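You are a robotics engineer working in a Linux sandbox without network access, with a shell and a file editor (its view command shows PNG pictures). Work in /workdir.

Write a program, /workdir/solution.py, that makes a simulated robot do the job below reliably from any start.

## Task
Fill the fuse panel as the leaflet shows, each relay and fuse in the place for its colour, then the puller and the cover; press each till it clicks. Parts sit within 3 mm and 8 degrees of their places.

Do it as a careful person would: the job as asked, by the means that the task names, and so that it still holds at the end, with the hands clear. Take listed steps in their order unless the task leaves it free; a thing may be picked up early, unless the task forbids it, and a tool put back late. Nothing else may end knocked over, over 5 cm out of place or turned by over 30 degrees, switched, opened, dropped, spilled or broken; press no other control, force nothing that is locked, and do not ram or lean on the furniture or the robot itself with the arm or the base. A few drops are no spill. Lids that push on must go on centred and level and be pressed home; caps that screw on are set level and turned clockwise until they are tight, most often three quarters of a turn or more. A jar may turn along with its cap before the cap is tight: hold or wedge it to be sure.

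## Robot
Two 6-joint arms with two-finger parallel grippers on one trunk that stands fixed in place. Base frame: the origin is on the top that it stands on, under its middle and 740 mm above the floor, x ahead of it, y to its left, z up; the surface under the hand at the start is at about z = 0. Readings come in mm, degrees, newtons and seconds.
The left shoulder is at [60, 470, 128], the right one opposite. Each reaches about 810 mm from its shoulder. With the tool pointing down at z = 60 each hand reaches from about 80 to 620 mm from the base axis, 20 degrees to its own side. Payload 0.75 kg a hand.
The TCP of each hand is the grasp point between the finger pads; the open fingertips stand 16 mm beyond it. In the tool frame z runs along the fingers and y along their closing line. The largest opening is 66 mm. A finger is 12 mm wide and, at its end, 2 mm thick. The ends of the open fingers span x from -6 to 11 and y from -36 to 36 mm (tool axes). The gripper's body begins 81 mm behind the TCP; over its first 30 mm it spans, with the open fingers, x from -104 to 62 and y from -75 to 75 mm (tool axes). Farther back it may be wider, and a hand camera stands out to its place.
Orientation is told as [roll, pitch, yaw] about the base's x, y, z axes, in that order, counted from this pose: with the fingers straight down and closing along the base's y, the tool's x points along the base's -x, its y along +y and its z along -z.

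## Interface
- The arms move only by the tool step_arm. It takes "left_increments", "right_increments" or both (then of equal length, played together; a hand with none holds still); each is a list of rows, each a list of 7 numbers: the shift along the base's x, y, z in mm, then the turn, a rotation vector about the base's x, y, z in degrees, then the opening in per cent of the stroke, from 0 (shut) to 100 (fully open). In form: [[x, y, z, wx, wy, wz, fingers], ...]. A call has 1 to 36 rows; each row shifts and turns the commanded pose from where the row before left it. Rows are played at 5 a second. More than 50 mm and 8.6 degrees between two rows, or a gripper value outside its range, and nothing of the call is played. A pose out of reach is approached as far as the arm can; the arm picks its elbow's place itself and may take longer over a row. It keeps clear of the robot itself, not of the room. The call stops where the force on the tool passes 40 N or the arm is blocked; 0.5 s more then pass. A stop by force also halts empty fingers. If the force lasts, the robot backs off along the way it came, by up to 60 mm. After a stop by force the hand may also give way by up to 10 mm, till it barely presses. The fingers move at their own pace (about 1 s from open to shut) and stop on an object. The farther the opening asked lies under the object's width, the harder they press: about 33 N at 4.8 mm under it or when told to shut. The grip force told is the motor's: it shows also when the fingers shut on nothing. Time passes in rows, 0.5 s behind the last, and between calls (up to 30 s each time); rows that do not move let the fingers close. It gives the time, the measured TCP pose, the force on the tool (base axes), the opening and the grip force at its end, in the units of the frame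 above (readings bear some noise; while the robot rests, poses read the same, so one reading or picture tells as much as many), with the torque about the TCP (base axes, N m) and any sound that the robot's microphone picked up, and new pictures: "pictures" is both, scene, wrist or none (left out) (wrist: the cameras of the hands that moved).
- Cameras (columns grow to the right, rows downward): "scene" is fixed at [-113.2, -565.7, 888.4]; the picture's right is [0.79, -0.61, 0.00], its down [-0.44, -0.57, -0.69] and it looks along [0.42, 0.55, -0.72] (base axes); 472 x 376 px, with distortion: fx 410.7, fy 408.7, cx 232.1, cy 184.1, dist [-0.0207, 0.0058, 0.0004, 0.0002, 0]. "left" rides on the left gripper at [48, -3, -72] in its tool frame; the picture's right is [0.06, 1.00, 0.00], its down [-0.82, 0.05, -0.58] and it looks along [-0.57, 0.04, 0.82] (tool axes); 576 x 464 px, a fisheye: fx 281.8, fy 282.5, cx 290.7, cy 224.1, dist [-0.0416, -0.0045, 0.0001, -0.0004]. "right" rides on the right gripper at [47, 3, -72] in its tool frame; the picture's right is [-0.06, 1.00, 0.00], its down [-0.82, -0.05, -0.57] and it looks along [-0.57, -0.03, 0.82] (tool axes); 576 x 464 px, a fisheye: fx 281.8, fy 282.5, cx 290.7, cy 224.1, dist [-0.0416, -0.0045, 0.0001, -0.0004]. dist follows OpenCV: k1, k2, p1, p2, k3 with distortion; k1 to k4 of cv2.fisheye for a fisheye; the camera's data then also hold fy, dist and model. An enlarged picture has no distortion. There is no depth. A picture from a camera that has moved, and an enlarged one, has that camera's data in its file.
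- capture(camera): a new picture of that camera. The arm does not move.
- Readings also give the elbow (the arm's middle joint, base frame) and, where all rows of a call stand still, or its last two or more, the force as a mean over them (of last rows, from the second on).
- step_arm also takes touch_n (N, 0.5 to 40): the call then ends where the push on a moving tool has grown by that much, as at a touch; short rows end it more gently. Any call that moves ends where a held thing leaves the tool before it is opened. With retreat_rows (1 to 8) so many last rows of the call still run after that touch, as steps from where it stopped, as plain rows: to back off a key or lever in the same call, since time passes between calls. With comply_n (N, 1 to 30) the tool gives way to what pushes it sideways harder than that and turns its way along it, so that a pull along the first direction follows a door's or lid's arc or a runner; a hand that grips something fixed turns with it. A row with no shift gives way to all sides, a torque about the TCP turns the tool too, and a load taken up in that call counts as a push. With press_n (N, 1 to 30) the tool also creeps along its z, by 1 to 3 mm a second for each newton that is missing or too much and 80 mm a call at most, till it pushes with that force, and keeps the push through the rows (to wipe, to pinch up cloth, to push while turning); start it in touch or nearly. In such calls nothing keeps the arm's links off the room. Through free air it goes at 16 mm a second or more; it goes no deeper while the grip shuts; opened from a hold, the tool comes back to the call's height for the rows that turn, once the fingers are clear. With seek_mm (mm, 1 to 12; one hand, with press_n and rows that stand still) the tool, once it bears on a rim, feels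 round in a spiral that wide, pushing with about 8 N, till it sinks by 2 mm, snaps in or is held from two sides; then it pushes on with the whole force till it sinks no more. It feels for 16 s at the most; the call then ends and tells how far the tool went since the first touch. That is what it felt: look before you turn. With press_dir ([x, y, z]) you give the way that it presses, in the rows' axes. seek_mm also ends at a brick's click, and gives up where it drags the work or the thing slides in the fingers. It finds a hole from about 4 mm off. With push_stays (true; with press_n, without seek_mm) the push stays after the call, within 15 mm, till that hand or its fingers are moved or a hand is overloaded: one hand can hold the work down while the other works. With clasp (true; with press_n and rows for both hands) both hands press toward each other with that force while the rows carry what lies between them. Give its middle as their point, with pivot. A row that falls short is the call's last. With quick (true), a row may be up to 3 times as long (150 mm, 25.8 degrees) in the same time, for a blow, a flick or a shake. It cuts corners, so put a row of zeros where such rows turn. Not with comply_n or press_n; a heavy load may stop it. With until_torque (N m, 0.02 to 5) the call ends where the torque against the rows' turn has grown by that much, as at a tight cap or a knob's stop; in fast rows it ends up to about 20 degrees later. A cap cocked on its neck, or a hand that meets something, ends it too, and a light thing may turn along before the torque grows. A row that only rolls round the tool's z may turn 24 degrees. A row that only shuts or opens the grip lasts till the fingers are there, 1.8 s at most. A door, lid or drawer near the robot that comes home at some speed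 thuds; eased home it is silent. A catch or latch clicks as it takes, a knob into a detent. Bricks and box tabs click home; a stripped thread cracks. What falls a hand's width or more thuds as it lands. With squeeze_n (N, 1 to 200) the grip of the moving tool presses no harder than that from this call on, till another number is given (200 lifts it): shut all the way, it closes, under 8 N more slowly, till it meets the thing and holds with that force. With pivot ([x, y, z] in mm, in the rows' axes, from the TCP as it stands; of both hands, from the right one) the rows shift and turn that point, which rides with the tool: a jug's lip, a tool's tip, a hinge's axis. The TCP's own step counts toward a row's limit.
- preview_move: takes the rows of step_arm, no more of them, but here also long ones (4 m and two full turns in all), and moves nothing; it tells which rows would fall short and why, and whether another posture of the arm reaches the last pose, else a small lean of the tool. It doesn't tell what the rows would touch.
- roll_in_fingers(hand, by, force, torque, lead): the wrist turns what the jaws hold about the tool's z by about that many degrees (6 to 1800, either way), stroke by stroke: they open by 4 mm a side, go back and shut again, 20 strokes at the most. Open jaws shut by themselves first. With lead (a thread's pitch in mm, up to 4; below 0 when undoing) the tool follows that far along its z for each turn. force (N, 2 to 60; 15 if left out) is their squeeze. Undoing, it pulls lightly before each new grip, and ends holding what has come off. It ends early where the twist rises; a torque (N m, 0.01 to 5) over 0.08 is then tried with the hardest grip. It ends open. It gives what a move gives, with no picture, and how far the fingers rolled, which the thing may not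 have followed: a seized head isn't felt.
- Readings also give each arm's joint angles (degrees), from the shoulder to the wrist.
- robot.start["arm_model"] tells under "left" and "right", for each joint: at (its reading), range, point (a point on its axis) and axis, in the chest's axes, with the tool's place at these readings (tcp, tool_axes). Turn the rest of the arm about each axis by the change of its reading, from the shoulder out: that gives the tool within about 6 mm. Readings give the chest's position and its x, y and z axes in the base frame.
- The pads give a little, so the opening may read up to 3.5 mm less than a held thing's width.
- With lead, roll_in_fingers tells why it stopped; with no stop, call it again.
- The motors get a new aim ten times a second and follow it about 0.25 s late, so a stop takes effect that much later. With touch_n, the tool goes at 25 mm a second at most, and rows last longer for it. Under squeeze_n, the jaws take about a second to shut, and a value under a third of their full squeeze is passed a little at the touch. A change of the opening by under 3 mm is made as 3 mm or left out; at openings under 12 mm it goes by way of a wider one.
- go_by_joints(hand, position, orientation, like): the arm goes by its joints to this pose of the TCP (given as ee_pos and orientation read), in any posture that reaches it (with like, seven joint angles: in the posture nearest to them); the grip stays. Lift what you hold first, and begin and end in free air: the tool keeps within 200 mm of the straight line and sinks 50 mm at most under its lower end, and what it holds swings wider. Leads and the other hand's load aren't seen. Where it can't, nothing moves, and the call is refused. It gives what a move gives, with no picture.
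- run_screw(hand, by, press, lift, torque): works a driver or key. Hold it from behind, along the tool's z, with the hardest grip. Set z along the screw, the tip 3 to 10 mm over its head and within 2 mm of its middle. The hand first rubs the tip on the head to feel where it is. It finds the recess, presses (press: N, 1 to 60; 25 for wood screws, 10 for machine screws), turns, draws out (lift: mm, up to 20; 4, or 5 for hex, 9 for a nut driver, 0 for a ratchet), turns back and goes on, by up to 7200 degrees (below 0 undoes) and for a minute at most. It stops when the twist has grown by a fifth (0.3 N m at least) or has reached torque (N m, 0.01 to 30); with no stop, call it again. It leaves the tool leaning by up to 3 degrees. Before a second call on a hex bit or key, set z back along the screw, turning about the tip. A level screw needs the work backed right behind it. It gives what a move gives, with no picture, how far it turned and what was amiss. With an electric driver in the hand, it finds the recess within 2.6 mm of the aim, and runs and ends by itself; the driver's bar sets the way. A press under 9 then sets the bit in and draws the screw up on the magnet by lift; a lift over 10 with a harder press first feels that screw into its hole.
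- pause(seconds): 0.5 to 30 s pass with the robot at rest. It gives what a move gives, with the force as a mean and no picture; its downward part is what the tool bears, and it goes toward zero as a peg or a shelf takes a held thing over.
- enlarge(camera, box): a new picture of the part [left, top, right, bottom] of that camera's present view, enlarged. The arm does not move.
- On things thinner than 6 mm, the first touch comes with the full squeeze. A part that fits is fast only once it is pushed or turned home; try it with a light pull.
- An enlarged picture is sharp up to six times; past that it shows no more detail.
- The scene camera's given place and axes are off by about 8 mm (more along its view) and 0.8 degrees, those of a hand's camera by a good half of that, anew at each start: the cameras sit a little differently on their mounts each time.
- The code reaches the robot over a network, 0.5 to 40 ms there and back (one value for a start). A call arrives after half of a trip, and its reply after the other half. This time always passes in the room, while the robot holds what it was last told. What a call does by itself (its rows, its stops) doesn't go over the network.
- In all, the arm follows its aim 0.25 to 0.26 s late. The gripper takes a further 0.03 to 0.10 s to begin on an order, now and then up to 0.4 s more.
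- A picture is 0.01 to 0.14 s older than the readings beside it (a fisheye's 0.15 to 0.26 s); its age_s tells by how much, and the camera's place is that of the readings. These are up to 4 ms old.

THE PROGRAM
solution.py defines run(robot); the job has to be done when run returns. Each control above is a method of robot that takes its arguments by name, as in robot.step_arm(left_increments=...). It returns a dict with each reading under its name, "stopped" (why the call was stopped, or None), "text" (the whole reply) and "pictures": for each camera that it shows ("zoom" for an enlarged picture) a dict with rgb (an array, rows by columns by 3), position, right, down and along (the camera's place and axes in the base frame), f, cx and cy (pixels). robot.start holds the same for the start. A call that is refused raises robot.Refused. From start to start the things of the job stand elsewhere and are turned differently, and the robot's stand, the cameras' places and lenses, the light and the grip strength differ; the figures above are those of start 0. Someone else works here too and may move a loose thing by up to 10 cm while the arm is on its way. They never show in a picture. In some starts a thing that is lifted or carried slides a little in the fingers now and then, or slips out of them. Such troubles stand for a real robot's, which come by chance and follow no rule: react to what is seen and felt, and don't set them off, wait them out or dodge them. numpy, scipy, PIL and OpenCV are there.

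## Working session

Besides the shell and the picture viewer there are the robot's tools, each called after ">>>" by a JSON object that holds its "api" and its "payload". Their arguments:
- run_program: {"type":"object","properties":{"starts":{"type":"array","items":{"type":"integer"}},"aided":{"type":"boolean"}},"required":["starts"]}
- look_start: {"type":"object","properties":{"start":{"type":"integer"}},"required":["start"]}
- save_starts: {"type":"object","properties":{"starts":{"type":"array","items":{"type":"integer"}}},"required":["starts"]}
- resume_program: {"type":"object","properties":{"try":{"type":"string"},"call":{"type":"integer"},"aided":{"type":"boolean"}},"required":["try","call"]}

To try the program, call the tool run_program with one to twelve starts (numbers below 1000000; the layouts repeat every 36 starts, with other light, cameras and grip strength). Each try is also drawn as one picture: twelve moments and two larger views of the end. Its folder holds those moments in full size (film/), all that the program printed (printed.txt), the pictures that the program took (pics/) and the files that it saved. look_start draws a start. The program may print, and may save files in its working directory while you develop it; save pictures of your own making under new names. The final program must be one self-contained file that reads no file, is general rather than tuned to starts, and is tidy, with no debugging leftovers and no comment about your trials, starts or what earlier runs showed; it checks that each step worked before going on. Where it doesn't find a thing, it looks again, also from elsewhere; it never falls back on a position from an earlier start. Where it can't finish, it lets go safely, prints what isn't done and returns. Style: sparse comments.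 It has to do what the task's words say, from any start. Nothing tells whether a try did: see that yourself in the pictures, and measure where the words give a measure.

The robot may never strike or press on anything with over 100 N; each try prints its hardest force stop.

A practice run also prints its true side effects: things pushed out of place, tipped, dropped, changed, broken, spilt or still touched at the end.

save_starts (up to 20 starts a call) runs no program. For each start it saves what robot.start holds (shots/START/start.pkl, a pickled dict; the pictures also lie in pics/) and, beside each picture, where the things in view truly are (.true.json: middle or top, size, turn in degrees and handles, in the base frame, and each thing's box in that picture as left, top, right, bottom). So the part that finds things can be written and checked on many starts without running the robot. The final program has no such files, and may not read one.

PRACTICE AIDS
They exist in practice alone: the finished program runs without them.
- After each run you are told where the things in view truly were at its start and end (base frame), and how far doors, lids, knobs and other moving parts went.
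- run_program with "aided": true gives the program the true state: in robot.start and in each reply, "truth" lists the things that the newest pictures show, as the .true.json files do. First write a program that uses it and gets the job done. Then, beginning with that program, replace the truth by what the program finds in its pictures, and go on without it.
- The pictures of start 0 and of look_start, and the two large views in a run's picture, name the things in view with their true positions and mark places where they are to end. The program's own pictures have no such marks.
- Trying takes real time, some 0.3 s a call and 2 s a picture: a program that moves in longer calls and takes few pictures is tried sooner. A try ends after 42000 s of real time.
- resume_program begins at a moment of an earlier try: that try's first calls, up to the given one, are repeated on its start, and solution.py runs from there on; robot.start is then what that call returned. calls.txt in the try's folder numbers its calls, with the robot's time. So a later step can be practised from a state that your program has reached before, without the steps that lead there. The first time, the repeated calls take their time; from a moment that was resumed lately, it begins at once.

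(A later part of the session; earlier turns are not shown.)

```bash
cd /workdir && cat src/10_math.py src/30_shapes.py src/45_body.py
```

```text
"""Fills the fuse panel: relays, fuses, puller, cover.

One hand lifts a part off the bench, the other takes it over by its top and plugs it in. All places
come from the hand cameras, by fitting the known shapes to the edges in their pictures.
Units: mm, radians, N. A pose is a 4 x 4 matrix; a twist is (shift, rotation vector).
"""
import contextlib
import functools
import itertools

import cv2
import numpy as np
from scipy.spatial import ConvexHull
from scipy.spatial.transform import Rotation

HANDS = ('left', 'right')
DEG = np.pi / 180
EX, EY, EZ = np.eye(3)


class Trouble(Exception):
    """A step did not work out and may be tried again."""


class Unfinished(Exception):
    """The job cannot be finished."""


# ---------------------------------------------------------------- poses

def unit(v):
    v = np.asarray(v, float)
    return v / (np.linalg.norm(v, axis=-1, keepdims=True) + 1e-12)


def cross_matrix(v):
    return np.array([[0, -v[2], v[1]], [v[2], 0, -v[0]], [-v[1], v[0], 0]])


def rot(w):
    angle = np.sqrt(np.dot(w, w))
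    if angle < 1e-12:
        return np.eye(3)
    k = cross_matrix(np.asarray(w) / angle)
    return np.eye(3) + np.sin(angle) * k + (1 - np.cos(angle)) * k @ k


def rotvec(r):
    v = np.array([r[2, 1] - r[1, 2], r[0, 2] - r[2, 0], r[1, 0] - r[0, 1]]) / 2
    sin, cos = np.sqrt(v @ v), (np.trace(r) - 1) / 2
    if cos < -0.99:
        return Rotation.from_matrix(r).as_rotvec()
    return v * np.arctan2(sin, cos) / sin if sin > 1e-12 else v


def pose(r=None, p=(0, 0, 0)):
    t = np.eye(4)
    t[:3, 3] = p
    if r is not None:
        t[:3, :3] = r
    return t


def shift(x=0.0, y=0.0, z=0.0):
    return pose(p=(x, y, z))


def turn(axis, degrees):
    return pose(rot(np.asarray(axis) * degrees * DEG))


def inv(t):
    return pose(t[:3, :3].T, -t[:3, :3].T @ t[:3, 3])


def apply(t, points):
    return np.asarray(points, float) @ t[:3, :3].T + t[:3, 3]


def from_twist(d):
    return pose(rot(d[3:]), d[:3])


def twist(t):
    return np.r_[t[:3, 3], rotvec(t[:3, :3])]


def adjoint(t):
    """Carries a twist from the frame t into its parent."""
    r = t[:3, :3]
    return np.block([[r, cross_matrix(t[:3, 3]) @ r], [np.zeros((3, 3)), r]])


def axes(z, x):
    """The rotation with this z and an x as near as may be to the given one."""
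    z = unit(z)
    x = unit(x - z * np.dot(x, z))
    return np.c_[x, np.cross(z, x), z]


def spread(mm, degrees):
    return np.diag(np.r_[np.broadcast_to(mm, 3), np.broadcast_to(degrees, 3) * DEG] ** 2)


def lean(direction, target=EZ):
    return np.arccos(np.clip(np.dot(direction, target), -1, 1)) / DEG


# ---------------------------------------------------------------- shapes

FINGER = np.array([  # corners of the finger on the tool's +y side, with the jaws shut
    [8.1, 0, 16], [-1.9, 0, 16], [8.1, 1.7, 16], [-1.9, 1.7, 16], [16.6, 23, -29], [-18, 23, -29],
    [17.5, 4.5, -35], [-25.5, 5.5, -50], [-25.5, 26, -50]])
KNUCKLE = np.array([[x, y, z] for x, z in ((17.5, -35), (29, -44), (28, -56), (21, -76), (-21, -76), (-25.5, -50))
                    for y in (4.5, 26)])
FINGER_PLANES = [np.unique(ConvexHull(p).equations.round(4), axis=0) for p in (FINGER, KNUCKLE)]
PALM = [box((-37, 32), 150, (-97, -75)), box((-113, -37), 48, (-137, -85)), box((32, 64), 24, (-93, -68)),
        box((-37, 35), 80, (-225, -97))]


def finger_solids(opening):
    return [(planes @ shift(y=-opening / 2)) * [1, side, 1, 1] for planes in FINGER_PLANES for side in (1, -1)]


def finger_shape(opening):
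    shape = Shape()
    for side in (-1, 1):
        def at(x, y, z):
            return x, side * (y + opening / 2), z
        inner, near, outer, far = -side * EY, unit([1, 0, .19]), unit([0, side, .48]), unit([-1, 0, .36])
        shape.line(at(8.1, 1.7, 16), at(13.74, 16, -14), near, outer, 1)
        shape.line(at(-1.9, 0, 16), at(-16.3, 4.1, -24), inner, far, 1.5)
        shape.line(at(8.1, 0, 16), at(-1.9, 0, 16), inner, EZ, 0.7)
        shape.line(at(8.1, 0, 16), at(8.1, 1.7, 16), near, EZ, 0.3)
        shape.line(at(8.1, 0, 16), at(15.6, 4.55, -24), inner, near, 2, weight=0.3)
    return shape


PLATE, LEDGE, DECK, SOCKET_TOP = 6.3, 24.3, 32.8, 45.3
FUSE_COLOURS = ('orange', 'yellow', 'blue', 'green', 'red', 'yellow', 'orange', 'green')
SOCKETS = ([('cube', colour, 28, y) for colour, y in (('black', 72.5), ('grey', 33.5), ('black', -6.5))]
           + [('slim', 'purple', 28, -38), ('slim', 'teal', 28, -63)]
           + [('fuse', colour, -26, 77 - 22 * i) for i, colour in enumerate(FUSE_COLOURS)]
           + [('puller', 'white', 28, -85)])
SOCKET_SIZE = {'cube': (32, 32), 'slim': (27, 18.5), 'fuse': (34, 13), 'puller': (19.8, 14)}


def panel_shape():
    """Origin on the bench under its middle, x towards the relays, y towards the first socket."""
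    shape = Shape()
    for kind, _, x, y in SOCKETS:
        shape.add(box(*SOCKET_SIZE[kind], (DECK, SOCKET_TOP)) + [x, y, 0], 3.5, sides=False, foot=False,
                  bright=int(kind != 'puller'), weight=0.3 if kind == 'puller' else 1)
        if kind == 'fuse':
            shape.mark((-59.2, -46.9), (y - 9.67, y + 9.67), DECK, 3.5, weight=1.5)
    shape.add(box(126, 194, (LEDGE, DECK)), 8, 1, weight=0.3, sides=False, foot=False)
    shape.add(box(133, 203, (PLATE, LEDGE)), 8, 1, weight=0.3, foot=False)
    shape.add(box(132, 251.7, (0, PLATE)), 8, weight=0.4, sides=False, foot=False)
    return shape


HEIGHT = {'cube': 26.0, 'slim': 26.0, 'fuse': 21.6, 'puller': 42.0, 'cover': 75.7}
BODY = {'cube': box(28, 28, (0, 26)), 'slim': box(23, 15.3, (0, 26)), 'fuse': box(29.2, 7.7, (0, 21.6)),
        'puller': box(13.2, 8, (0, 42))}
KEYED = {'cube': ((-12.6, -9.4), (-13, 13)), 'slim': ((-10.2, -7.4), (-6.4, 6.4))}  # the stripe on a relay's top
BLADE = 11.5
BLADES = {  # middle, and size along x and y
    'cube': ((8.7, 0, 0.8, 6.4), (-7.2, 0, 6.4, 0.8), (0, 8.7, 6.4, 0.8), (0, -8.7, 6.4, 0.8)),
    'slim': ((7.3, 0, 0.8, 6.4), (0.5, 0, 0.8, 6.4), (-7, 4.3, 4.8, 0.8), (-7, -4.3, 4.8, 0.8)),
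    'fuse': ((8.15, 0, 8.1, 0.8), (-8.15, 0, 8.1, 0.8)), 'puller': ()}


def part_shape(kind, step=1.2):
    """Origin in the middle of the body's foot; seated, its axes are the panel's."""
    shape = Shape()
    if kind == 'fuse':
        shape.add(box(29.2, 7.7, (0, 18)), step, 0.5, rim=False)
        shape.add(box(29.2, 8.9, (18, 21.6)), step, 0.5)
    elif kind == 'puller':
        shape.add(box(13.2, 8, (26, 42)), 0.6 * step, 0.8, foot=False)
        for side in (-1, 1):
            shape.add(box((4.2 * side, 6.6 * side), 8, (0, 26)), step, 0.4, rim=False)
    else:
        shape.add(BODY[kind], step, 1)
    if kind in KEYED:
        shape.mark(*KEYED[kind], HEIGHT[kind], step, bright=0)
    for x, y, wide, deep in BLADES[kind]:
        shape.add(box(wide, deep, (1.5 - BLADE, 0)) + [x, y, 0], step * 1.5, weight=0.5, rim=False, foot=False)
        along = EX * (wide > deep) + EY * (wide < deep)
        tip, half, face = np.array([x, y, -BLADE]), along * (max(wide, deep) / 2 - 1.3), np.cross(along, EZ)
        for side in (face, -face):
            shape.line(tip - half + 0.2 * side, tip + half + 0.2 * side, -EZ, side, step, weight=0.5)
    return shape


def plain_shape(b, step, radius):
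    shape = Shape()
    shape.add(b, step, radius)
    return shape


HANDLE = box(69.8, 15.7, (58.2, 75.4))


def cover_shape():
    """The inner edge of its foot shows through the top."""
    shape = plain_shape(box(202, 132, (0, 58.2)), 4, 1)
    shape.solids.clear()
    shape.mark((-98.4, 98.4), (-63.3, 63.3), 0, 4)
    shape.add(HANDLE, 1.5, 1)
    return shape


SHAPES = dict({kind: part_shape(kind) for kind in BODY}, panel=panel_shape(), cover=cover_shape(),
              carrier=plain_shape(box(168, 100, (0, 16)), 4, 0))
BARE = {kind: plain_shape(b, 1.2, 0.5 if kind == 'fuse' else 1) for kind, b in BODY.items()}


class Thing:
    """One that is not sure is only a patch of its colour so far."""

    def __init__(self, kind, colour, at, sure=True):
        self.kind, self.colour, self.at, self.sure, self.shape = kind, colour, at, sure, SHAPES[kind]
        self.merit, self.fresh, self.sights, self.shunned = 0.0, False, [], []

    def __str__(self):
        return f'{self.colour} {self.kind}'

    def blocks(self):
        if not self.sure:
            return [(shift(*self.middle()), box(36, 36, HEIGHT[self.kind] + 4))]
        return [(self.at, b) for b in self.shape.boxes]

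    def middle(self):
        return apply(self.at, BODY.get(self.kind, self.shape.boxes[0]).mean(0))


RUN_UP = np.array([0.5, 0.6, 0.6, 0.8, 0.8, 1.0]) * DEG


class HandView(View):
    def __init__(self, picture, arm):
        super().__init__(picture, arm.true() @ arm.mount, arm.gain)
        self.arm, self.q, self.opening = arm, arm.q, arm.opening

    def tool(self):
        return self.at @ inv(self.arm.mount)

    def fingers(self):
        return placed(self.tool(), finger_solids(self.opening))

    def open(self):
        """Where the camera sees past its own fingers."""
        clouds = [apply(self.tool(), half) for frame in FINGER_FRAMES for half in np.split(finger_points(self.opening, frame), 2)]
        pixels = np.stack(np.meshgrid(*map(np.arange, self.size)), -1)
        ahead = (pixels[..., 1] - self.c[1]) / self.f[1] < 0.66
        return self.holds(pixels) & ahead & ~silhouette(self, clouds, 4)


class Body:
    """The robot's controls, in terms of joint paths and views."""

    def __init__(self, robot):
        self.robot, self.reply, self.still = robot, robot.start, True
        self.arms, self.heard = [Arm(robot.start, hand) for hand in HANDS], []

    def take(self, reply, still=False):
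        self.reply = reply
        for arm in self.arms:
            arm.read(reply)
        self.still = still
        self.heard += [str(reply['heard'])] if reply.get('heard') else []
        return reply

    def glide(self, arm, q, sides=None):
        """A short move by the joints, which ends more exactly than rows do; gives the reason if stopped."""
        aim = arm.lead(q, sides_of(q - arm.q) if sides is None else sides)
        tool = arm.chain(aim)[0]
        orientation = Rotation.from_matrix(tool[:3, :3] @ DOWN).as_euler('xyz', degrees=True)
        try:
            reply = self.robot.go_by_joints(hand=arm.hand, position=tool[:3, 3].tolist(), orientation=orientation.tolist(),
                                            like=self.reply[arm.hand + '_joint angles'])
            arm.aim = aim
        except self.robot.Refused:
            reply = self.robot.step_arm(**{arm.hand + '_increments': arm.rows([aim, aim])})
        return self.take(reply)['stopped']

    def play(self, paths, rest=0, **options):
        """Moves arms along their joint paths; gives the reason if that was cut short."""
        aims = {}
        for arm, path in paths.items():
            steps = np.diff([arm.q, *path], axis=0)
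            sides = np.sign(steps) * np.abs(sides_of(np.abs(steps).sum(0)))
            aims[arm] = [arm.lead(q, s) for q, s in zip(path, sides)]
        return self.send(aims, rest, **options)

    def send(self, aims, rest=0, **options):
        rows = {arm: arm.rows(aims[arm]) for arm in aims}
        count = max(map(len, rows.values())) + rest
        for arm in aims:
            rows[arm] += [[0] * 6 + [100 * arm.grip / FULL_OPENING]] * (count - len(rows[arm]))
        for i in range(0, count, 36):
            moves = {arm.hand + '_increments': r[i:i + 36] for arm, r in rows.items()}
            reply = self.take(self.robot.step_arm(**moves, **options), rest > 0)
            reason = reply['stopped'] or next((key for key in reply if 'reach' in key), None)
            if not reason and i + 36 >= count and max(np.abs(arm.aim - arm.q).max() for arm in aims) > 12 * DEG:
                reason = 'did not get there'
            if reason:
                for arm in aims:
                    arm.aim = arm.q
                    self.glide(arm, arm.q)
                return reason
        return None

    def line_up(self, arm, tool, goal, within, tries=4):
        """Brings the tool exactly to a pose, each joint coming from the side that the stroke to the goal goes on with."""
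        q = arm.solve(tool)
        stroke = arm.solve(goal) - q
        sides = np.where(np.abs(stroke) > 0.1 * DEG, np.sign(stroke), np.where(q > arm.q, 1, -1))
        run_up = np.abs(stroke) * 8 / np.linalg.norm(goal[:3, 3] - tool[:3, 3])
        for _ in range(tries):
            self.play({arm: [q - sides * np.maximum(run_up, RUN_UP)]})
            self.glide(arm, q, sides)
            arm.learn(sides)
            miss = twist(inv(tool @ shift(z=25)) @ arm.true() @ shift(z=25))
            if np.linalg.norm(miss * [1, 1, 0.5, 25, 25, 25]) < within:
                break
        return miss

    def push(self, arm, q, force):
        """Leans the aim down from q by what the joints give under this force."""
        return self.send({arm: [arm.lead(q, 0) - force * arm.jacobian(q)[2] / STIFFNESS]}, rest=1)

    def grip(self, arm, opening, **options):
        arm.grip = opening
        self.take(self.robot.step_arm(**{arm.hand + '_increments': [[0] * 6 + [100 * opening / FULL_OPENING]]}, **options), True)

    def look(self, arm, points=None):
        """A view from the hand's camera; with points, an enlarged one that shows them."""
        if not self.still:
            self.take(self.robot.pause(seconds=0.5), True)
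        if points is None:
            return HandView(self.robot.capture(camera=arm.hand)['pictures'][arm.hand], arm)
        arm.lens.at = arm.true() @ arm.mount
        pixels = arm.lens.project(points)
        low, high = pixels.min(0), pixels.max(0)
        half = np.clip((high - low).max() / 2, 48, 230)
        middle = np.clip((low + high) / 2, half, arm.lens.size - half)
        frame = [int(round(v)) for v in np.r_[middle - half, middle + half]]
        return HandView(self.robot.enlarge(camera=arm.hand, box=frame)['pictures']['zoom'], arm)
```

```bash
cd /workdir && cat src/40_arm.py src/70_plan.py src/80_job.py
```

```text
# ---------------------------------------------------------------- arms

DOWN = np.diag([-1.0, 1.0, -1.0])
LIMITS = np.array([[-170, -85, 22, -150, 18, -171], [170, 78, 162, 150, 122, 171]]) * DEG
FRICTION = np.array([0.27, 0.55, 0.45, 0.1, 0.12, 0.33]) * DEG  # by how much a joint trails its aim
STIFFNESS = np.array([43, 265, 227, 10.4, 37, 10.4]) * 1000  # N mm a radian
FULL_OPENING = 66.0


def about(axis, angles):
    """Rotations about a base axis (0, 1, 2), for an array of angles."""
    r = np.zeros(np.shape(angles) + (3, 3))
    i, j = (axis + 1) % 3, (axis + 2) % 3
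    r[..., axis, axis] = 1
    r[..., i, i] = r[..., j, j] = np.cos(angles)
    r[..., j, i] = np.sin(angles)
    r[..., i, j] = -r[..., j, i]
    return r


def ease(n):
    return (1 - np.cos(np.pi * np.arange(1, n + 1) / n)) / 2


def sides_of(change):
    return np.sign(change) * (np.abs(change) > 0.1 * DEG)


class Arm:
    """Joint angles q are the motors'; the links truly stand at q + offsets."""

    def __init__(self, start, hand):
        model = start['arm_model'][hand]
        points = np.array(model['point'] + [model['tcp']]) + start['chest position']
        self.hand, self.shoulder = hand, points[1]
        self.links = np.linalg.norm(points[[3, 5, 7]] - points[[1, 3, 5]], axis=1)
        self.offsets, self.trim = np.zeros(6), np.zeros(6)
        self.slack = np.array([-FRICTION, FRICTION])
        self.read(start)
        self.aim, self.grip = self.q + self.sag(self.q), FULL_OPENING
        self.gain = bench_gain(start['pictures'][hand]['rgb'])
        self.lens = View(start['pictures'][hand])
        self.mount = inv(self.reading) @ self.lens.told

    def read(self, reply):
        r = Rotation.from_euler('xyz', reply[self.hand + '_orientation'], degrees=True).as_matrix()
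        self.reading = pose(r @ DOWN, reply[self.hand + '_ee_pos'])
        self.q = self.inverse(self.reading)
        self.opening = reply[self.hand + '_opening']
        self.force = np.array(reply[self.hand + '_force'])

    def chain(self, q):
        """Tool poses, and a point and the axis of each joint."""
        q = np.asarray(q)
        r, p, points, spins = np.eye(3), self.shoulder + np.zeros(q.shape[:-1] + (3,)), [], []
        for i, (axis, length) in enumerate(zip((2, 1, 1, 2, 1, 2), (0, self.links[0], self.links[1], 0, 0, self.links[2]))):
            r = r @ about(axis, q[..., i])
            points.append(p)
            spins.append(r[..., axis])
            p = p + length * r[..., 2]
        tool = np.zeros(q.shape[:-1] + (4, 4))
        tool[..., :3, :3], tool[..., :3, 3], tool[..., 3, 3] = r, p, 1
        return tool, np.stack(points, -2), np.stack(spins, -2)

    def inverse(self, tool):
        """Joint angles with the elbow up; out of reach, the arm comes out stretched."""
        upper, fore, hand = self.links
        x, y, z = np.moveaxis(tool[..., :3, 3] - hand * tool[..., :3, 2] - self.shoulder, -1, 0)
        bend = np.arccos(np.clip((x * x + y * y + z * z - upper ** 2 - fore ** 2) / (2 * upper * fore), -1, 1))
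        lift = np.arctan2(np.hypot(x, y), z) - np.arctan2(fore * np.sin(bend), upper + fore * np.cos(bend))
        swing = np.arctan2(y, x)
        m = about(1, -lift - bend) @ about(2, -swing) @ tool[..., :3, :3]
        return np.stack([swing, lift, bend, np.arctan2(m[..., 1, 2], m[..., 0, 2]),
                         np.arccos(np.clip(m[..., 2, 2], -1, 1)), np.arctan2(m[..., 2, 1], -m[..., 2, 0])], -1)

    def jacobian(self, q):
        tool, points, spins = self.chain(q)
        return np.c_[np.cross(spins, tool[:3, 3] - points), spins].T

    def sag(self, q):
        """How far the aim has to lead each joint to bear the arm's weight."""
        tool, points, spins = self.chain(q)
        masses = ((0.5, points[2], 2), (0.7, points[4], 3), (1.0, apply(tool, [-20, 0, -100]), 6))
        torque = sum(m * np.cross(spins, p - points)[:, 2] * (np.arange(6) < n) for m, p, n in masses)
        return torque * [0, 1.15, 0.9, 6, 4, 6] * DEG / 1000

    def true(self, q=None):
        """Where the tool truly is at these motor angles; trim is what the last look showed on top."""
        tool = self.chain((self.q if q is None else q) + self.offsets)[0]
        tool[..., :3, :3] = rot(self.trim[3:]) @ tool[..., :3, :3]
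        tool[..., :3, 3] += self.trim[:3]
        return tool

    def correct(self, q=None, tool=None):
        """Takes in that the tool truly stood at this pose; without one, forgets the last correction."""
        self.trim = np.zeros(6)
        if tool is not None:
            model = self.true(q)
            self.trim = np.r_[tool[:3, 3] - model[:3, 3], rotvec(tool[:3, :3] @ model[:3, :3].T)]

    def solve(self, tool):
        tool = np.array(tool)
        tool[..., :3, :3] = rot(-self.trim[3:]) @ tool[..., :3, :3]
        tool[..., :3, 3] -= self.trim[:3]
        return self.inverse(tool) - self.offsets

    def room_at(self, q):
        """Degrees to the nearest joint limit, or to where the elbow would stand out into the room."""
        back = -self.links[0] * np.sin(q[..., 1])
        outwards = -back * np.sin(q[..., 0]) * np.sign(self.shoulder[1])
        elbow = np.minimum(95 - outwards, 165 - back) / 5
        return np.minimum(np.minimum(q - LIMITS[0], LIMITS[1] - q).min(-1) / DEG, elbow)

    def room(self, tool):
        return self.room_at(self.solve(tool))

    def swing(self, q, start=None):
        """A path on which all joints turn evenly."""
        start = self.q if start is None else start
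        tools = self.chain(np.linspace(start, q, 9))[0]
        way = np.linalg.norm(np.diff(tools[:, :3, 3], axis=0), axis=1).sum()
        n = int(max(way / 26, np.abs(q - start).max() / DEG / 4.5)) + 2
        return start + (q - start) * ease(n)[:, None]

    def line(self, tool, step=20.0, start=None):
        """A straight path of the tool."""
        start = self.true(start)
        way, spin = tool[:3, 3] - start[:3, 3], rotvec(tool[:3, :3] @ start[:3, :3].T)
        n = int(max(np.linalg.norm(way) / step, np.linalg.norm(spin) / DEG / 4)) + 1
        return self.solve([pose(rot(s * spin) @ start[:3, :3], start[:3, 3] + s * way) for s in ease(n)])

    def lead(self, q, sides):
        """The aim that brings the joints to q against sag, and against friction when they come from these sides."""
        return q + self.sag(q) + self.slack.mean(0) + sides * (self.slack[1] - self.slack[0]) / 2

    def rows(self, aims):
        rows, at = [], self.chain(self.aim)[0]
        for aim in aims:
            for n in itertools.count(1):
                tools = [at, *self.chain(np.linspace(self.aim, aim, n + 1)[1:])[0]]
                steps = [np.r_[b[:3, 3] - a[:3, 3], rotvec(b[:3, :3] @ a[:3, :3].T) / DEG] for a, b in zip(tools, tools[1:])]
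                if (np.linalg.norm(np.reshape(steps, (n, 2, 3)), axis=2) < [49, 8.4]).all():
                    break
            rows += [[*map(float, step), 100 * self.grip / FULL_OPENING] for step in steps]
            self.aim, at = aim, tools[-1]
        return rows

    def learn(self, sides):
        """Takes in how far the joints, having moved freely, stayed behind their aim."""
        miss = (self.aim - self.lead(self.q, sides)) * np.abs(sides)
        self.slack += miss * np.where(sides * [[-1], [1]] > 0, 0.5, 0.15)
        half = np.clip((self.slack[1] - self.slack[0]) / 2, FRICTION - 0.2 * DEG, FRICTION + 0.3 * DEG)
        edge = np.where(sides > 0, self.slack[1] - half, np.where(sides < 0, self.slack[0] + half, self.slack.mean(0)))
        self.slack = np.array([edge - half, edge + half])


# ---------------------------------------------------------------- planning

SIGHT = unit([-np.tan(8 * DEG), 0, 1])  # in the tool's axes: the middle of what the fingers leave in view


def upright(x, y, z, heading=0, slant=0):
    """The tool pointing down, or slanted towards its heading."""
    return pose(about(2, heading * DEG) @ about(1, -slant * DEG) @ DOWN, (x, y, z))


def vantage(arm, target, distance, relief, unlike=()):
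    """A pose for a close look at a point, unlike the lines of sight used before, and its cost."""
    headings, slants = np.array(list(itertools.product(range(-180, 180, 15), (0, 10, 20, 30, 40)))).T
    tools = np.tile(np.eye(4), (len(slants), 1, 1))
    tools[:, :3, :3] = about(2, headings * DEG) @ about(1, -slants * DEG) @ DOWN
    tools[:, :3, 3] = target - tools[:, :3, :3] @ (arm.mount[:3, 3] + distance * SIGHT)
    sights = tools[:, :3, :3] @ SIGHT
    ray = target + [0, 0, 3] - sights[:, None] * np.arange(25, 100, 4)[:, None]
    cost = slants / 10 + np.abs(headings) / 60 + 3 * (relief.gap(ray, 8) < 0)
    cost += np.maximum(6 - arm.room(tools), 0) * 4 + 50 * (relief.gap(carried(tools, hand_points(FULL_OPENING)), 12) < 10)
    for sight in unlike:
        cost += 12 * ramp(lean(sights, sight), 25, 10)
    return tools[cost.argmin()], cost.min()


def route(arm, tool, relief, points):
    """A joint path to a pose that keeps the points, which ride with the tool, above all things."""
    goal, here, options = arm.solve(tool), arm.true(), []
    least = min(arm.room_at(goal), arm.room_at(arm.q), 2) - 2
    for floor in (0, 70, 110, 140, 180, 220)[2 * (np.linalg.norm((tool - here)[:2, 3]) > 70):]:
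        up, over = (raised(arm, t, floor) for t in (here, tool))
        for middle in (arm.swing(over, up), arm.line(arm.true(over), 26, up)):
            if np.abs(np.diff([up, *middle], axis=0)).max() > 15 * DEG:
                continue
            rise = arm.line(arm.true(up)) if np.abs(up - arm.q).max() > 0.1 * DEG else np.zeros((0, 6))
            sink = arm.line(tool, 20, over) if np.abs(over - goal).max() > 0.1 * DEG else np.zeros((0, 6))
            tools = arm.true(np.array([up, *middle]))
            away = np.minimum(*(np.linalg.norm(tools[:, :2, 3] - t[:2, 3], axis=1) for t in (here, tool)))
            clouds = carried(tools, points)
            spare = np.where(away > 25, relief.gap(clouds, 14) - 22, relief.gap(clouds, 5) - 6).min()
            spare = min(spare, 10 * (arm.room_at(middle).min() - least))
            options.append((spare, np.concatenate([rise, middle, sink])))
            if spare >= 0:
                return options[-1][1]
    return max(options, key=lambda option: option[0])[1] if options else arm.swing(goal)


def raised(arm, tool, floor):
    """Joint angles for the pose lifted towards a height, as far as the arm has room."""
    lifts = np.linspace(0, max(0, floor - tool[2, 3]), 12)
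    q = arm.solve([shift(z=z) @ tool for z in lifts])
    room = arm.room_at(q)
    return q[np.cumprod(room >= min(room[0], 0)).sum() - 1]


# ---------------------------------------------------------------- getting about and looking

SURVEY = (  # x, y, z, heading, slant of the left and the right hand
    ((360, 470, 280, 10, -10), (360, -150, 250, 15, -3)), ((170, 310, 280, 0, -15), (170, -90, 280, -5, -10)),
    ((380, 330, 280, 25, -10), (260, -220, 280, 0, -10)), ((360, 150, 250, -15, -3), (170, -310, 280, 0, -15)),
    ((170, 90, 280, 5, -10), (380, -330, 280, -25, -10)))


class Explorer:
    """Moves the hands through free air and keeps the scene up to date."""

    def __init__(self, robot):
        self.body, self.scene = Body(robot), Scene()
        self.arms, self.sights, self.hold, self.surveys = self.body.arms, [], None, 0
        for arm in self.arms:
            view = HandView(robot.start['pictures'][arm.hand], arm)
            view.at = arm.mount
            fit = Fit(finger_shape(FULL_OPENING), np.eye(4), sway(arm.mount, np.eye(4), [3, 3, 5], [.3, .3, .5]), [view], floor=0.03)
            if fit.share > 0.6:
                arm.mount = inv(fit.at) @ arm.mount
            self.body.glide(arm, arm.q)

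    def other(self, arm):
        return self.arms[arm is self.arms[0]]

    def holds(self, arm):
        return self.hold is not None and self.hold.arm is arm

    def move(self, arm, path, rest=0):
        stopped = self.body.play({arm: path}, rest)
        if self.holds(arm) and arm.opening < 3:
            raise Trouble(f'the {self.hold.thing} slipped out of the {arm.hand} hand')
        if stopped:
            raise Trouble(f'the {arm.hand} hand was stopped: {stopped}')

    def go(self, arm, tool, rest=0):
        """To a pose in free air, above whatever lies between."""
        points = hand_points(max(arm.grip, arm.opening))
        if self.holds(arm):
            points = np.r_[points, self.hold.points()]
        self.move(arm, route(arm, tool, self.scene.relief(), points), rest)

    def lift(self, arm, by, rest=0):
        self.move(arm, arm.line(arm.true(raised(arm, arm.true(), arm.true()[2, 3] + by)), 14), rest)

    def park(self, arm):
        arm.correct()
        tool = upright(260, np.sign(arm.shoulder[1]) * 330, 200)
        if np.linalg.norm(arm.true()[:3, 3] - tool[:3, 3]) > 25:
            self.go(arm, tool)

    def sight(self, view, guess, cov, least=300):
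        """Fits the panel in a view; if that is good, keeps it for the calibration and gives the panel's seeming pose."""
        screens = view.fingers() + block_solids(blocks_of(self.scene.seated))
        if self.holds(view.arm):
            screens += placed(view.tool() @ self.hold.at, self.hold.thing.shape.solids)
        fit = Fit(SHAPES['panel'], guess, cov, [view], screens)
        if fit.share < 0.66 or fit.count < least:
            return None
        if fit.count >= 300:
            self.sights.append((view.arm, view.q, inv(fit.at) @ view.tool(), fit.cov))
        return fit.at

    def register(self, view, mm=3.0, degrees=0.8):
        """Corrects the view and its arm by the panel, if enough of that shows."""
        arm, tool, panel = view.arm, view.tool(), self.scene.panel.at
        seen = self.sight(view, panel, sway(tool, panel, mm, degrees), 120)
        if seen is not None:
            arm.correct(view.q, panel @ inv(seen) @ tool)
            view.at = arm.true(view.q) @ arm.mount
        return seen is not None

    def survey(self):
        """Looks over the whole bench, from other places each time."""
        body, scene, views = self.body, self.scene, []
        if self.surveys > 4:
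            raise Unfinished('not all things are to be found')
        aside = np.array([[0, 0, 0, 0, 0], [-25, 20, -20, 20, 12], [-15, -25, -35, -20, 5]][self.surveys % 3])
        self.surveys += 1
        for arm in self.arms:
            if scene.panel:
                self.park(arm)
            arm.grip = FULL_OPENING
        body.play({arm: arm.line(shift(z=np.clip(240 - arm.true()[2, 3], 0, 60)) @ arm.true()) for arm in self.arms})
        for pair in SURVEY:
            body.play({arm: arm.swing(arm.solve(upright(*p + aside))) for arm, p in zip(self.arms, pair)}, rest=1)
            views += [body.look(arm) for arm in self.arms]
        if scene.panel is None:
            views += self.find_panel(views)
        for view in views:
            view.at = view.arm.true(view.q) @ view.arm.mount
        scene.map(views, [arm.shoulder for arm in self.arms])
        for arm in self.arms:
            self.park(arm)

    def find_panel(self, views):
        """Places the panel and calibrates both arms on it; gives the further views that this took."""
        def spot(view):
            guess = spot_panel(view, view.tool())
            return guess and self.sight(view, *guess)

        found = [at for at in map(spot, views) if at is not None]
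        if not found:
            raise Trouble('the panel is not in sight')
        level = pose(axes(EZ, found[0][:3, 0]), found[0][:3, 3] * [1, 1, 0])
        panel, more = calibrate(self.arms, self.sights, level, False), []
        for arm, side in zip(self.arms, (1, -1)):
            other = self.other(arm)
            self.body.play({other: other.swing(other.solve(upright(260, -side * 330, 250)))})
            for dx, heading, slant in ((-70, -40 * side, 10), (10, 10 * side, -5), (-30, -80 * side, 5)):
                tools = [upright(panel[0, 3] + dx, panel[1, 3] + side * dy, 175, heading, slant) for dy in range(20, 250, 20)]
                tools = [tool for tool in tools if arm.room(tool) > 6]
                if tools:
                    self.body.play({arm: arm.swing(arm.solve(tools[0]))}, rest=1)
                    more.append(self.body.look(arm))
                    self.sight(more[-1], panel, sway(more[-1].tool(), panel, 5, 1.5))
        self.scene.panel = Thing('panel', 'black', calibrate(self.arms, self.sights, panel, False))
        return more

    def examine(self, thing):
        """Looks closely at a thing and what lies around it, from a new side."""
        scene, cover = self.scene, thing.kind == 'cover'
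        place, relief = thing.middle() + [0, 0, 35 * cover], scene.relief(thing)
        options = [(arm, *vantage(arm, place, 250 if cover else 200, relief, thing.sights)) for arm in self.arms]
        arm, tool, _ = min(options, key=lambda option: option[2] + np.linalg.norm(option[0].shoulder - place) / 200)
        thing.sights.append(tool[:3, :3] @ SIGHT)
        self.park(self.other(arm))
        arm.correct()
        arm.grip = FULL_OPENING
        self.go(arm, tool, rest=1)
        wide = self.body.look(arm)
        self.register(wide)
        if cover:
            fit = Fit(thing.shape, thing.at, spread([5, 5, 2], [0.7, 0.7, 3]), [wide], wide.fingers(), floor=0.025)
            thing.at, thing.merit, thing.fresh = pose(axes(EZ, fit.at[:3, 0]), fit.at[:3, 3] * [1, 1, 0]), fit.share, fit.share > 0.65
        else:
            scene.update(self.body.look(arm, place + corners(box(115, 115, 10))), wide)

    def locate(self, kind, colour, seat):
        """A loose thing of this colour that has just been seen well."""
        def doubt(thing):
            trouble = len(thing.shunned) + len(thing.sights) * (not thing.sure)
            return trouble - 2 * thing.fresh * thing.sure - 4 * min(thing.merit, 0.55) + thing.middle()[1] * seat[1, 3] / 1e5

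        for _ in range(30):
            things = [thing for thing in (self.scene.cover, *self.scene.loose) if thing and thing.colour == colour]
            things = [thing for thing in things if len(thing.sights) < 3 or (thing.sure and kind != 'cover') or thing.merit > 0.5]
            if not things:
                self.survey()
                continue
            thing = min(things, key=doubt)
            if thing.fresh and (thing.sure or len(thing.sights) >= 3):
                thing.sure = True
                return thing
            self.examine(thing)
        raise Trouble(f'the {colour} {kind} is not to be made out')
```

```bash
cd /workdir && cat src/60_find.py
```

```text
# ---------------------------------------------------------------- finding things

def plan_view(views, colour, z):
    """How far the views agree on a colour, for each cell of a level."""
    points = grid(z)
    seen = sum(seen_on(view, view.open, points) for view in views)
    return (sum(seen_on(view, view.open * likeness(view, colour), points) for view in views) / (seen + 0.3)).astype(np.float32)


def rectangles(image, size, rim, allowed, count):
    """The best places of a rectangle that is filled in the image and has an empty rim: (score, pose)."""
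    reach = int((np.hypot(*size) / 2 + rim) / CELL) + 1
    offsets = np.stack(np.meshgrid(*[np.arange(-reach, reach + 1) * CELL] * 2, indexing='ij'), -1)
    yaws, scores = np.arange(0, 180, 4), []
    for yaw in yaws:
        out = (np.abs(offsets @ about(2, yaw * DEG)[:2, :2]) - np.array(size) / 2).max(-1)
        inner, outer = ramp(out, 2, -2), ramp(out, 0, 4) * (out < rim)
        scores.append(cv2.filter2D(image, -1, (inner / inner.sum() - outer / outer.sum()).astype(np.float32)))
    best, found = np.max(scores, 0) * allowed, []
    for _ in range(count):
        cell = np.unravel_index(best.argmax(), best.shape)
        yaw = yaws[np.argmax([score[cell] for score in scores])]
        found.append((best[cell], pose(about(2, yaw * DEG), grid(0)[cell])))
        best[np.linalg.norm(grid(0) - grid(0)[cell], axis=-1) < max(size) * 0.7] = 0
    return found


KINDS = {'black': 'cube', 'grey': 'cube', 'purple': 'slim', 'teal': 'slim',
         'orange': 'fuse', 'yellow': 'fuse', 'blue': 'fuse', 'green': 'fuse', 'red': 'fuse', 'white': 'puller'}
PULLER_SLOT = shift(55.5, -26.5, 4)  # in its carrier
LATTICE = np.array(list(itertools.product(np.linspace(-0.5, 0.5, 4), repeat=3)))
QUARTER_TURNS = Rotation.create_group('O').as_matrix().round()


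def size_of(kind):
    return BODY[kind][1] - BODY[kind][0]


def enclosed(view, sums, size, r, p):
    """The evidence within the outlines of boxes (rotations r, middles p), from its sums along the rows."""
    signs = np.array(list(itertools.product((-1, 1), repeat=3)))
    ends = view.project(signs * size / 2 @ r.swapaxes(1, 2) + p[:, None])
    eye = np.einsum('nji,nj->ni', r, view.at[:3, 3] - p)
    total, steps = np.zeros(len(r)), (np.arange(8)[:, None] + 0.5) / 8
    for k, (a, sign) in itertools.product(range(3), enumerate(signs)):
        if sign[k] < 0:
            i, j, b = (k + 1) % 3, (k + 2) % 3, a + (4 >> k)
            facing = (eye[:, i] * sign[i] > size[i] / 2) * 1 - (eye[:, j] * sign[j] > size[j] / 2)
            way = ends[:, b] - ends[:, a]
            col, row = np.moveaxis(np.clip(ends[:, a, None] + steps * way[:, None] + 0.5, 0, view.size - 1).astype(int), -1, 0)
            total -= sign[i] * sign[j] * facing * sums[row, col].mean(1) * way[:, 1]
    return total


def box_poses(view, evidence, patch, size, terrain, level):
    """Poses of a box resting on the terrain whose outline fills the patch, the best first: (score, pose)."""
    rng = np.random.default_rng(0)
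    near = cv2.dilate(patch.astype(np.uint8), square(9)) > 0
    sums = np.cumsum(np.where(near, evidence, np.minimum(evidence, 0)), 1)
    centre, area = np.mean(np.nonzero(patch), 1)[::-1], patch.sum()

    def gap(r, p):
        return terrain.gap(LATTICE * size @ r.swapaxes(1, 2) + p[:, None])

    def score(r, p):
        height = gap(r, p)
        return (enclosed(view, sums, size, r, p) / area - 0.04 * np.maximum(-1.5 - height, 0)
                - 0.008 * np.maximum(height - 2, 0))

    if level:
        r = (about(2, np.arange(0, 180, 5) * DEG)[:, None] @ [np.eye(3), about(0, np.pi / 2), about(1, np.pi / 2)]).reshape(-1, 3, 3)
    else:
        r = Rotation.random(2500, 0).as_matrix()
    z = np.full(len(r), size.min() / 2)
    for _ in range(3):
        p = view.ground(np.tile(centre, (len(r), 1)), z[:, None])
        z = z - np.clip(gap(r, p), -8, 8)
    scores = score(r, p)
    best = [k + 3 * n for k in range(3) for n in np.argsort(-scores[k::3])[:7 if level else 14]]
    r, p = r[best], p[best]
    for step in (1, 0.7, 0.5, 0.35, 0.25, 0.15, 0.1):
        d = rng.standard_normal((len(r), 40, 6)) * step * np.r_[2.5, 2.5, 2, np.array([not level, not level, 0.6]) * 8 * DEG]
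        d[:, 0] = 0
        rs = Rotation.from_rotvec(d[..., 3:].reshape(-1, 3)).as_matrix() @ np.repeat(r, 40, 0)
        ps = (p[:, None] + d[..., :3]).reshape(-1, 3)
        scores = score(rs, ps)
        best = scores.reshape(-1, 40).argmax(1) + 40 * np.arange(len(r))
        r, p, scores = rs[best], ps[best], scores[best]
    found = []
    for k in np.argsort(-scores):
        if all(np.abs(np.abs(r[k].T @ at[:3, :3]) * size - np.diag(size)).max() > 5 for _, at in found):
            found.append((scores[k], pose(r[k], p[k])))
    return [(score, at) for score, at in found[:6] if score > found[0][0] - 0.3]


def turned_alike(kind, at, within=3.5):
    """The poses in which a part's body takes up the same room as in this one."""
    size, middle = size_of(kind), shift(*BODY[kind].mean(0))
    turns = [r for r in QUARTER_TURNS if np.abs(np.abs(r) @ size - size).max() < within]
    return [at @ middle @ pose(r) @ inv(middle) for r in turns if kind in KEYED or r[0, 0] > 0]


def at_rest(view, at, kind, terrain, level):
    """The pose slid along the line of sight onto the terrain; a level one is trued up."""
    middle = shift(*BODY[kind].mean(0))
    at = at @ middle
    if level:
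        up = at[:3, :3] @ at[2, :3].round()
        at[:3, :3] = rot(np.cross(unit(up), EZ)) @ at[:3, :3]
    points = apply(at, LATTICE * size_of(kind))
    gap = points[:, 2].min() - np.percentile(terrain.under(points), 70) if level else np.clip(terrain.gap(points), -3, 3)
    sight = at[:3, 3] - view.at[:3, 3]
    return shift(*-sight / sight[2] * gap) @ at @ inv(middle)


def fit_turned(kind, at, mm, degrees, view, screens):
    """Fits of a part in all the ways round that its body allows, the best first."""
    fits = [Fit(SHAPES[kind], guess, sway(shift(*guess[:3, 3]), guess, mm, degrees), [view], screens, floor=0.03, searches=0)
            for guess in turned_alike(kind, at)]
    return sorted(fits, key=lambda fit: -fit.support)


def fit_part(view, evidence, patch, kind, terrain, may_lean):
    """The part that a patch shows: its pose, and from 0 to 1 how well that fits."""
    size, middle, options = size_of(kind), shift(*BODY[kind].mean(0)), []
    screens, near = view.fingers(), cv2.dilate(patch.astype(np.uint8), square(9)) > 0
    for level in (True, False)[:1 + may_lean]:
        for filled, at in box_poses(view, evidence, patch, size, terrain, level):
            cov = sway(shift(*at[:3, 3]), at @ inv(middle), *((2, [0.8, 0.8, 5]) if level else (1.5, 5)))
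            fit = Fit(BARE[kind], at @ inv(middle), cov, [view], screens, floor=0.03, searches=1)
            inside = shade(view, [(fit.at, BODY[kind])])
            filled = (evidence * inside * (near | (evidence < 0))).sum() / patch.sum()
            options.append((filled + 1.5 * fit.score + 0.1 * level, filled, fit, level))
            _, filled, fit, best_level = max(options, key=lambda option: option[0])
            if filled > 0.9 and fit.share > 0.9:
                break
        if filled > 0.88 and fit.share > 0.88:
            break
    at, level = fit.at, best_level

    def worth(fit):
        sunk = -terrain.gap(apply(fit.at, [[0, 0, 2 - BLADE * bool(BLADES[kind])]]))
        return fit.support - 2 * max(sunk, 0) * (fit.at[2, 2] < 0.97 or fit.at[2, 3] < 10)

    fit = max(fit_turned(kind, at, 1, [1, 1, 2] if level else 3, view, screens), key=worth)
    return at_rest(view, fit.at, kind, terrain, level and np.abs(fit.at[2, :3]).max() > 0.993), min(filled + 0.15, fit.share)


def halves(patch):
    pixels = np.argwhere(patch) - np.argwhere(patch).mean(0)
    first = np.zeros_like(patch)
    first[patch] = pixels @ np.linalg.svd(pixels, full_matrices=False)[2][0] > 0
    return [first, patch & ~first]


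def apart(a, b):
    return np.linalg.norm((a.middle() - b.middle())[:2])


def overlap(a, b):
    return apart(a, b) < (18 if 'cube' in (a.kind, b.kind) else 8)


def blocks_of(things):
    return [block for thing in things if thing for block in thing.blocks()]


class Scene:
    """What is where on the bench."""

    def __init__(self):
        self.panel = self.cover = None
        self.carriers, self.loose, self.seated = [], [], []
        self.ground, self.outside = np.zeros(EXTENT, np.float32), Relief([])

    def colours(self):
        """Those still to be found; a stray puller is only told from the rest once they are gone."""
        return {colour for _, colour, _, _ in SOCKETS[len(self.seated):-1]} or {'white'}

    def fixtures(self):
        return blocks_of([self.panel, self.cover, *self.carriers, *self.seated])

    def relief(self, without=None):
        things = [self.panel, self.cover, *self.carriers, *self.seated, *self.loose]
        return Relief(blocks_of(thing for thing in things if thing is not without), self.ground)

    def terrain(self):
        """What a loose part can lie on."""
        return Relief([(at, b + [[1.5, 1.5, 0], [-1.5, -1.5, 0]]) for at, b in self.fixtures()])

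    def forget(self, thing):
        if thing is self.cover:
            self.cover = None
        else:
            self.loose.remove(thing)

    def remember(self, thing):
        if thing.kind == 'cover':
            self.cover = thing
        else:
            self.loose.append(thing)

    def map(self, views, shoulders):
        """Finds all but the panel anew in wide views."""
        cells = grid(0)
        allowed = (Relief(self.panel.blocks()).under(cells, 20) == 0) & (cells[..., 0] > 120) & (cells[..., 0] < 580)
        self.carriers = [Thing('carrier', 'grey', Fit(SHAPES['carrier'], at, spread([3, 3, 0.3], [0.1, 0.1, 2]), views).at)
                         for score, at in rectangles(plan_view(views, 'grey', 16), (168, 100), 12, allowed, 2) if score > 0.55]
        covers = [(score, Fit(SHAPES['cover'], at, spread([4, 4, 0.5], [0.1, 0.1, 4]), views, floor=0.025))
                  for score, at in rectangles(plan_view(views, 'black', 70), (70, 16), 14, allowed, 4)]
        score, fit = max(covers, key=lambda found: found[0] + found[1].share)
        self.cover = Thing('cover', 'clear', fit.at) if score + fit.share > 0.85 else None
        clutter = Clutter()
        for view in views:
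            clutter.carve(view, self.fixtures())
        self.ground, taken = clutter.heights(shoulders)
        self.outside = Relief([], taken)
        slots = [carrier.at @ turn(EZ, angle) @ PULLER_SLOT for carrier in self.carriers for angle in (0, 180)]
        self.loose = self.hints(views) + self.pullers(views, slots) * (len(self.seated) < len(SOCKETS))

    def evidences(self, view):
        """For each colour and pixel: 1 where a loose part shows, below 0 where none can be, 0 where that is unknown."""
        dark, carriers = (shade(view, blocks_of(things), 1.5) for things in ([self.panel, self.cover, *self.seated], self.carriers))
        labels = shade(view, [(self.panel.at, box((-62, -44), 180, (DECK - 1, DECK + 1)))], 1)
        against = 0.15 + 0.85 * likeness(view, 'wood') * ramp(view.tones[2], 0.3, 0.5) + 0.3 * (dark | carriers)
        for colour in self.colours():
            like = likeness(view, colour)
            seated = shade(view, blocks_of(thing for thing in self.seated if thing.colour == colour or colour == 'white'), 2)
            doubt = {'black': dark, 'grey': dark | carriers, 'white': carriers | labels}.get(colour, labels & (like > 0.3))
            doubt = doubt | seated | ~view.open
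            yield colour, np.where(doubt, 0, like - (1 - like) * against).astype(np.float32)

    def spots(self, view, evidence, kind, terrain):
        """Patches on the bench that are about as large as such a part: mask, place, area in parts."""
        width, thick, height = size_of(kind)
        per_mm = view.f[0] / (view.at[2, 3] - thick)
        mask = cv2.morphologyEx((evidence > 0.1).astype(np.uint8), cv2.MORPH_CLOSE, square(int(1.5 * per_mm) + 1))
        mask = cv2.morphologyEx(mask, cv2.MORPH_OPEN, square(int((10 if kind == 'cube' else 3) * per_mm) + 1))
        _, labels, stats, centres = cv2.connectedComponentsWithStats(mask)
        for k in np.flatnonzero(stats[:, 4] > 20)[1:]:
            ray = view.ground(np.tile(centres[k], (40, 1)), np.arange(78, -1, -2)[:, None] + 0.7 * thick)
            place = ray[np.argmax(ray[:, 2] - 0.7 * thick <= terrain.under(ray) + 0.01)]
            pixel = view.rays(centres[k] + [[0, 0], [1, 0], [0, 1]]) * np.linalg.norm(place - view.at[:3, 3])
            area = stats[k, 4] * np.linalg.norm(np.cross(*(pixel[1:] - pixel[0]))) / (width * height)
            if 0.3 + 0.2 * (kind == 'cube') < area < 3.4 and not self.outside.under(place, 10 * (kind == 'cube')):
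                yield labels == k, place, area

    def hints(self, views):
        """Places where wide views agree on a patch of a part's colour."""
        terrain, found, spots = self.terrain(), [], {colour: [] for colour in KINDS}
        for view in views:
            for colour, evidence in self.evidences(view):
                spots[colour] += [place for _, place, _ in self.spots(view, evidence, KINDS[colour], terrain)]
        for colour, kind in KINDS.items():
            places = np.reshape(spots[colour], (-1, 3))
            while len(places):
                near = np.linalg.norm((places[:, None] - places)[..., :2], axis=-1) < 13
                members = near[near.sum(1).argmax()]
                place = places[members].mean(0)
                places = places[np.linalg.norm((places - place)[:, :2], axis=1) > 20]
                thing = Thing(kind, colour, shift(*place - BODY[kind].mean(0)), False)
                thing.merit = members.sum() / (sum(seen_on(view, view.open, place) for view in views) + 0.5)
                thing.colour = 'brown' if colour == 'orange' and self.on_carrier(place) else colour
                found += [thing] * bool(thing.merit > 0.15 and members.sum() >= min(2, len(views)))
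        return found

    def parts(self, view):
        """The loose parts that show whole in an enlarged view."""
        terrain, found, shut = self.terrain(), [], cv2.dilate((~view.open).astype(np.uint8), square(5)) > 0
        spots = [(colour, evidence, *spot) for colour, evidence in self.evidences(view)
                 for spot in self.spots(view, evidence, KINDS[colour], terrain)]
        for colour, evidence, patch, place, area in spots:
            if (patch & shut).any():
                continue
            kind, several = KINDS[colour], area > (2.3 if KINDS[colour] == 'cube' else 1.7)
            crowded = several or sum(np.linalg.norm(other[3] - place) < 36 for other in spots) > 1
            for piece in halves(patch) if several else [patch]:
                at, merit = fit_part(view, evidence, piece, kind, terrain, crowded or terrain.under(place, 26) > 0)
                found.append(Thing(kind, colour, at, merit > 0.74))
                found[-1].merit, found[-1].colour = merit, self.true_colour(view, found[-1])
        found.sort(key=lambda thing: -thing.merit)
        return [thing for k, thing in enumerate(found) if not any(overlap(thing, other) for other in found[:k])]

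    def true_colour(self, view, thing):
        """Tells black from grey, and orange from the brown of the spare fuse in its carrier."""
        value = np.median(np.r_[view.tones[2][shade(view, [(thing.at, BODY[thing.kind])], -1.5)], 0.5])
        if thing.kind == 'cube':
            return 'grey' if value > 0.58 else 'black'
        return 'brown' if thing.colour == 'orange' and value < 0.85 and self.on_carrier(thing.middle()) else thing.colour

    def on_carrier(self, place):
        return any((np.abs(apply(inv(thing.at), place)[:2]) < thing.shape.boxes[0][1, :2]).all() for thing in self.carriers)

    def pullers(self, views, slots):
        """How well a puller standing at each of these poses fits the views."""
        found = []
        for at in slots:
            screens = block_solids([(at, box(60, 60, (-4, 11.5)))]) + views[0].fingers() * (len(views) == 1)
            fit = Fit(SHAPES['puller'], at, spread([3.5, 3.5, 1], [1, 1, 3]), views, screens, floor=0.03)
            found.append(Thing('puller', 'white', fit.at, len(views) == 1 and fit.share > 0.72 and fit.count > 45))
            found[-1].merit = fit.share
        return found

    def update(self, close, wide):
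        """Takes in a close look: what it shows replaces what was thought to be there."""
        def in_view(thing):
            return seen_on(close, close.open, thing.middle() + corners(box(30, 30, 0))).all()

        slots = [thing.at for thing in self.loose if thing.kind == 'puller' and self.on_carrier(thing.middle()) and in_view(thing)]
        found = self.parts(close) + [thing for thing in self.pullers([close], slots) if thing.merit > 0.5]
        wood = likeness(close, 'wood')
        for old in list(self.loose):
            heirs = [new for new in found if overlap(new, old) or (new.colour == old.colour and apart(new, old) < 22)]
            if heirs:
                new = min(heirs, key=lambda thing: apart(thing, old) - 10 * (thing.colour == old.colour))
                if old.sure and old.fresh and old.merit > new.merit + 0.05 and new.colour == old.colour:
                    found.remove(new)
                    continue
                new.sights, new.shunned = max(new.sights, old.sights, key=len), old.shunned
                self.loose.remove(old)
            elif in_view(old):
                old.sure, old.merit = False, old.merit / 2
                bare = seen_on(close, wood, old.middle() + LATTICE * [16, 16, 0]).mean() > 0.85
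                if bare or old.merit < 0.1 or old.kind == 'puller':
                    self.loose.remove(old)
        for thing in found:
            thing.fresh = True
        self.loose += found
        wanted = [colour for _, colour, _, _ in SOCKETS[len(self.seated):]]
        for thing in self.hints([wide]):
            known = sum(other.colour == thing.colour and other.merit > 0.3 for other in self.loose)
            if known < wanted.count(thing.colour) and not in_view(thing) and all(apart(thing, other) > 22 for other in self.loose):
                thing.merit = 0.3
                self.loose.append(thing)
```

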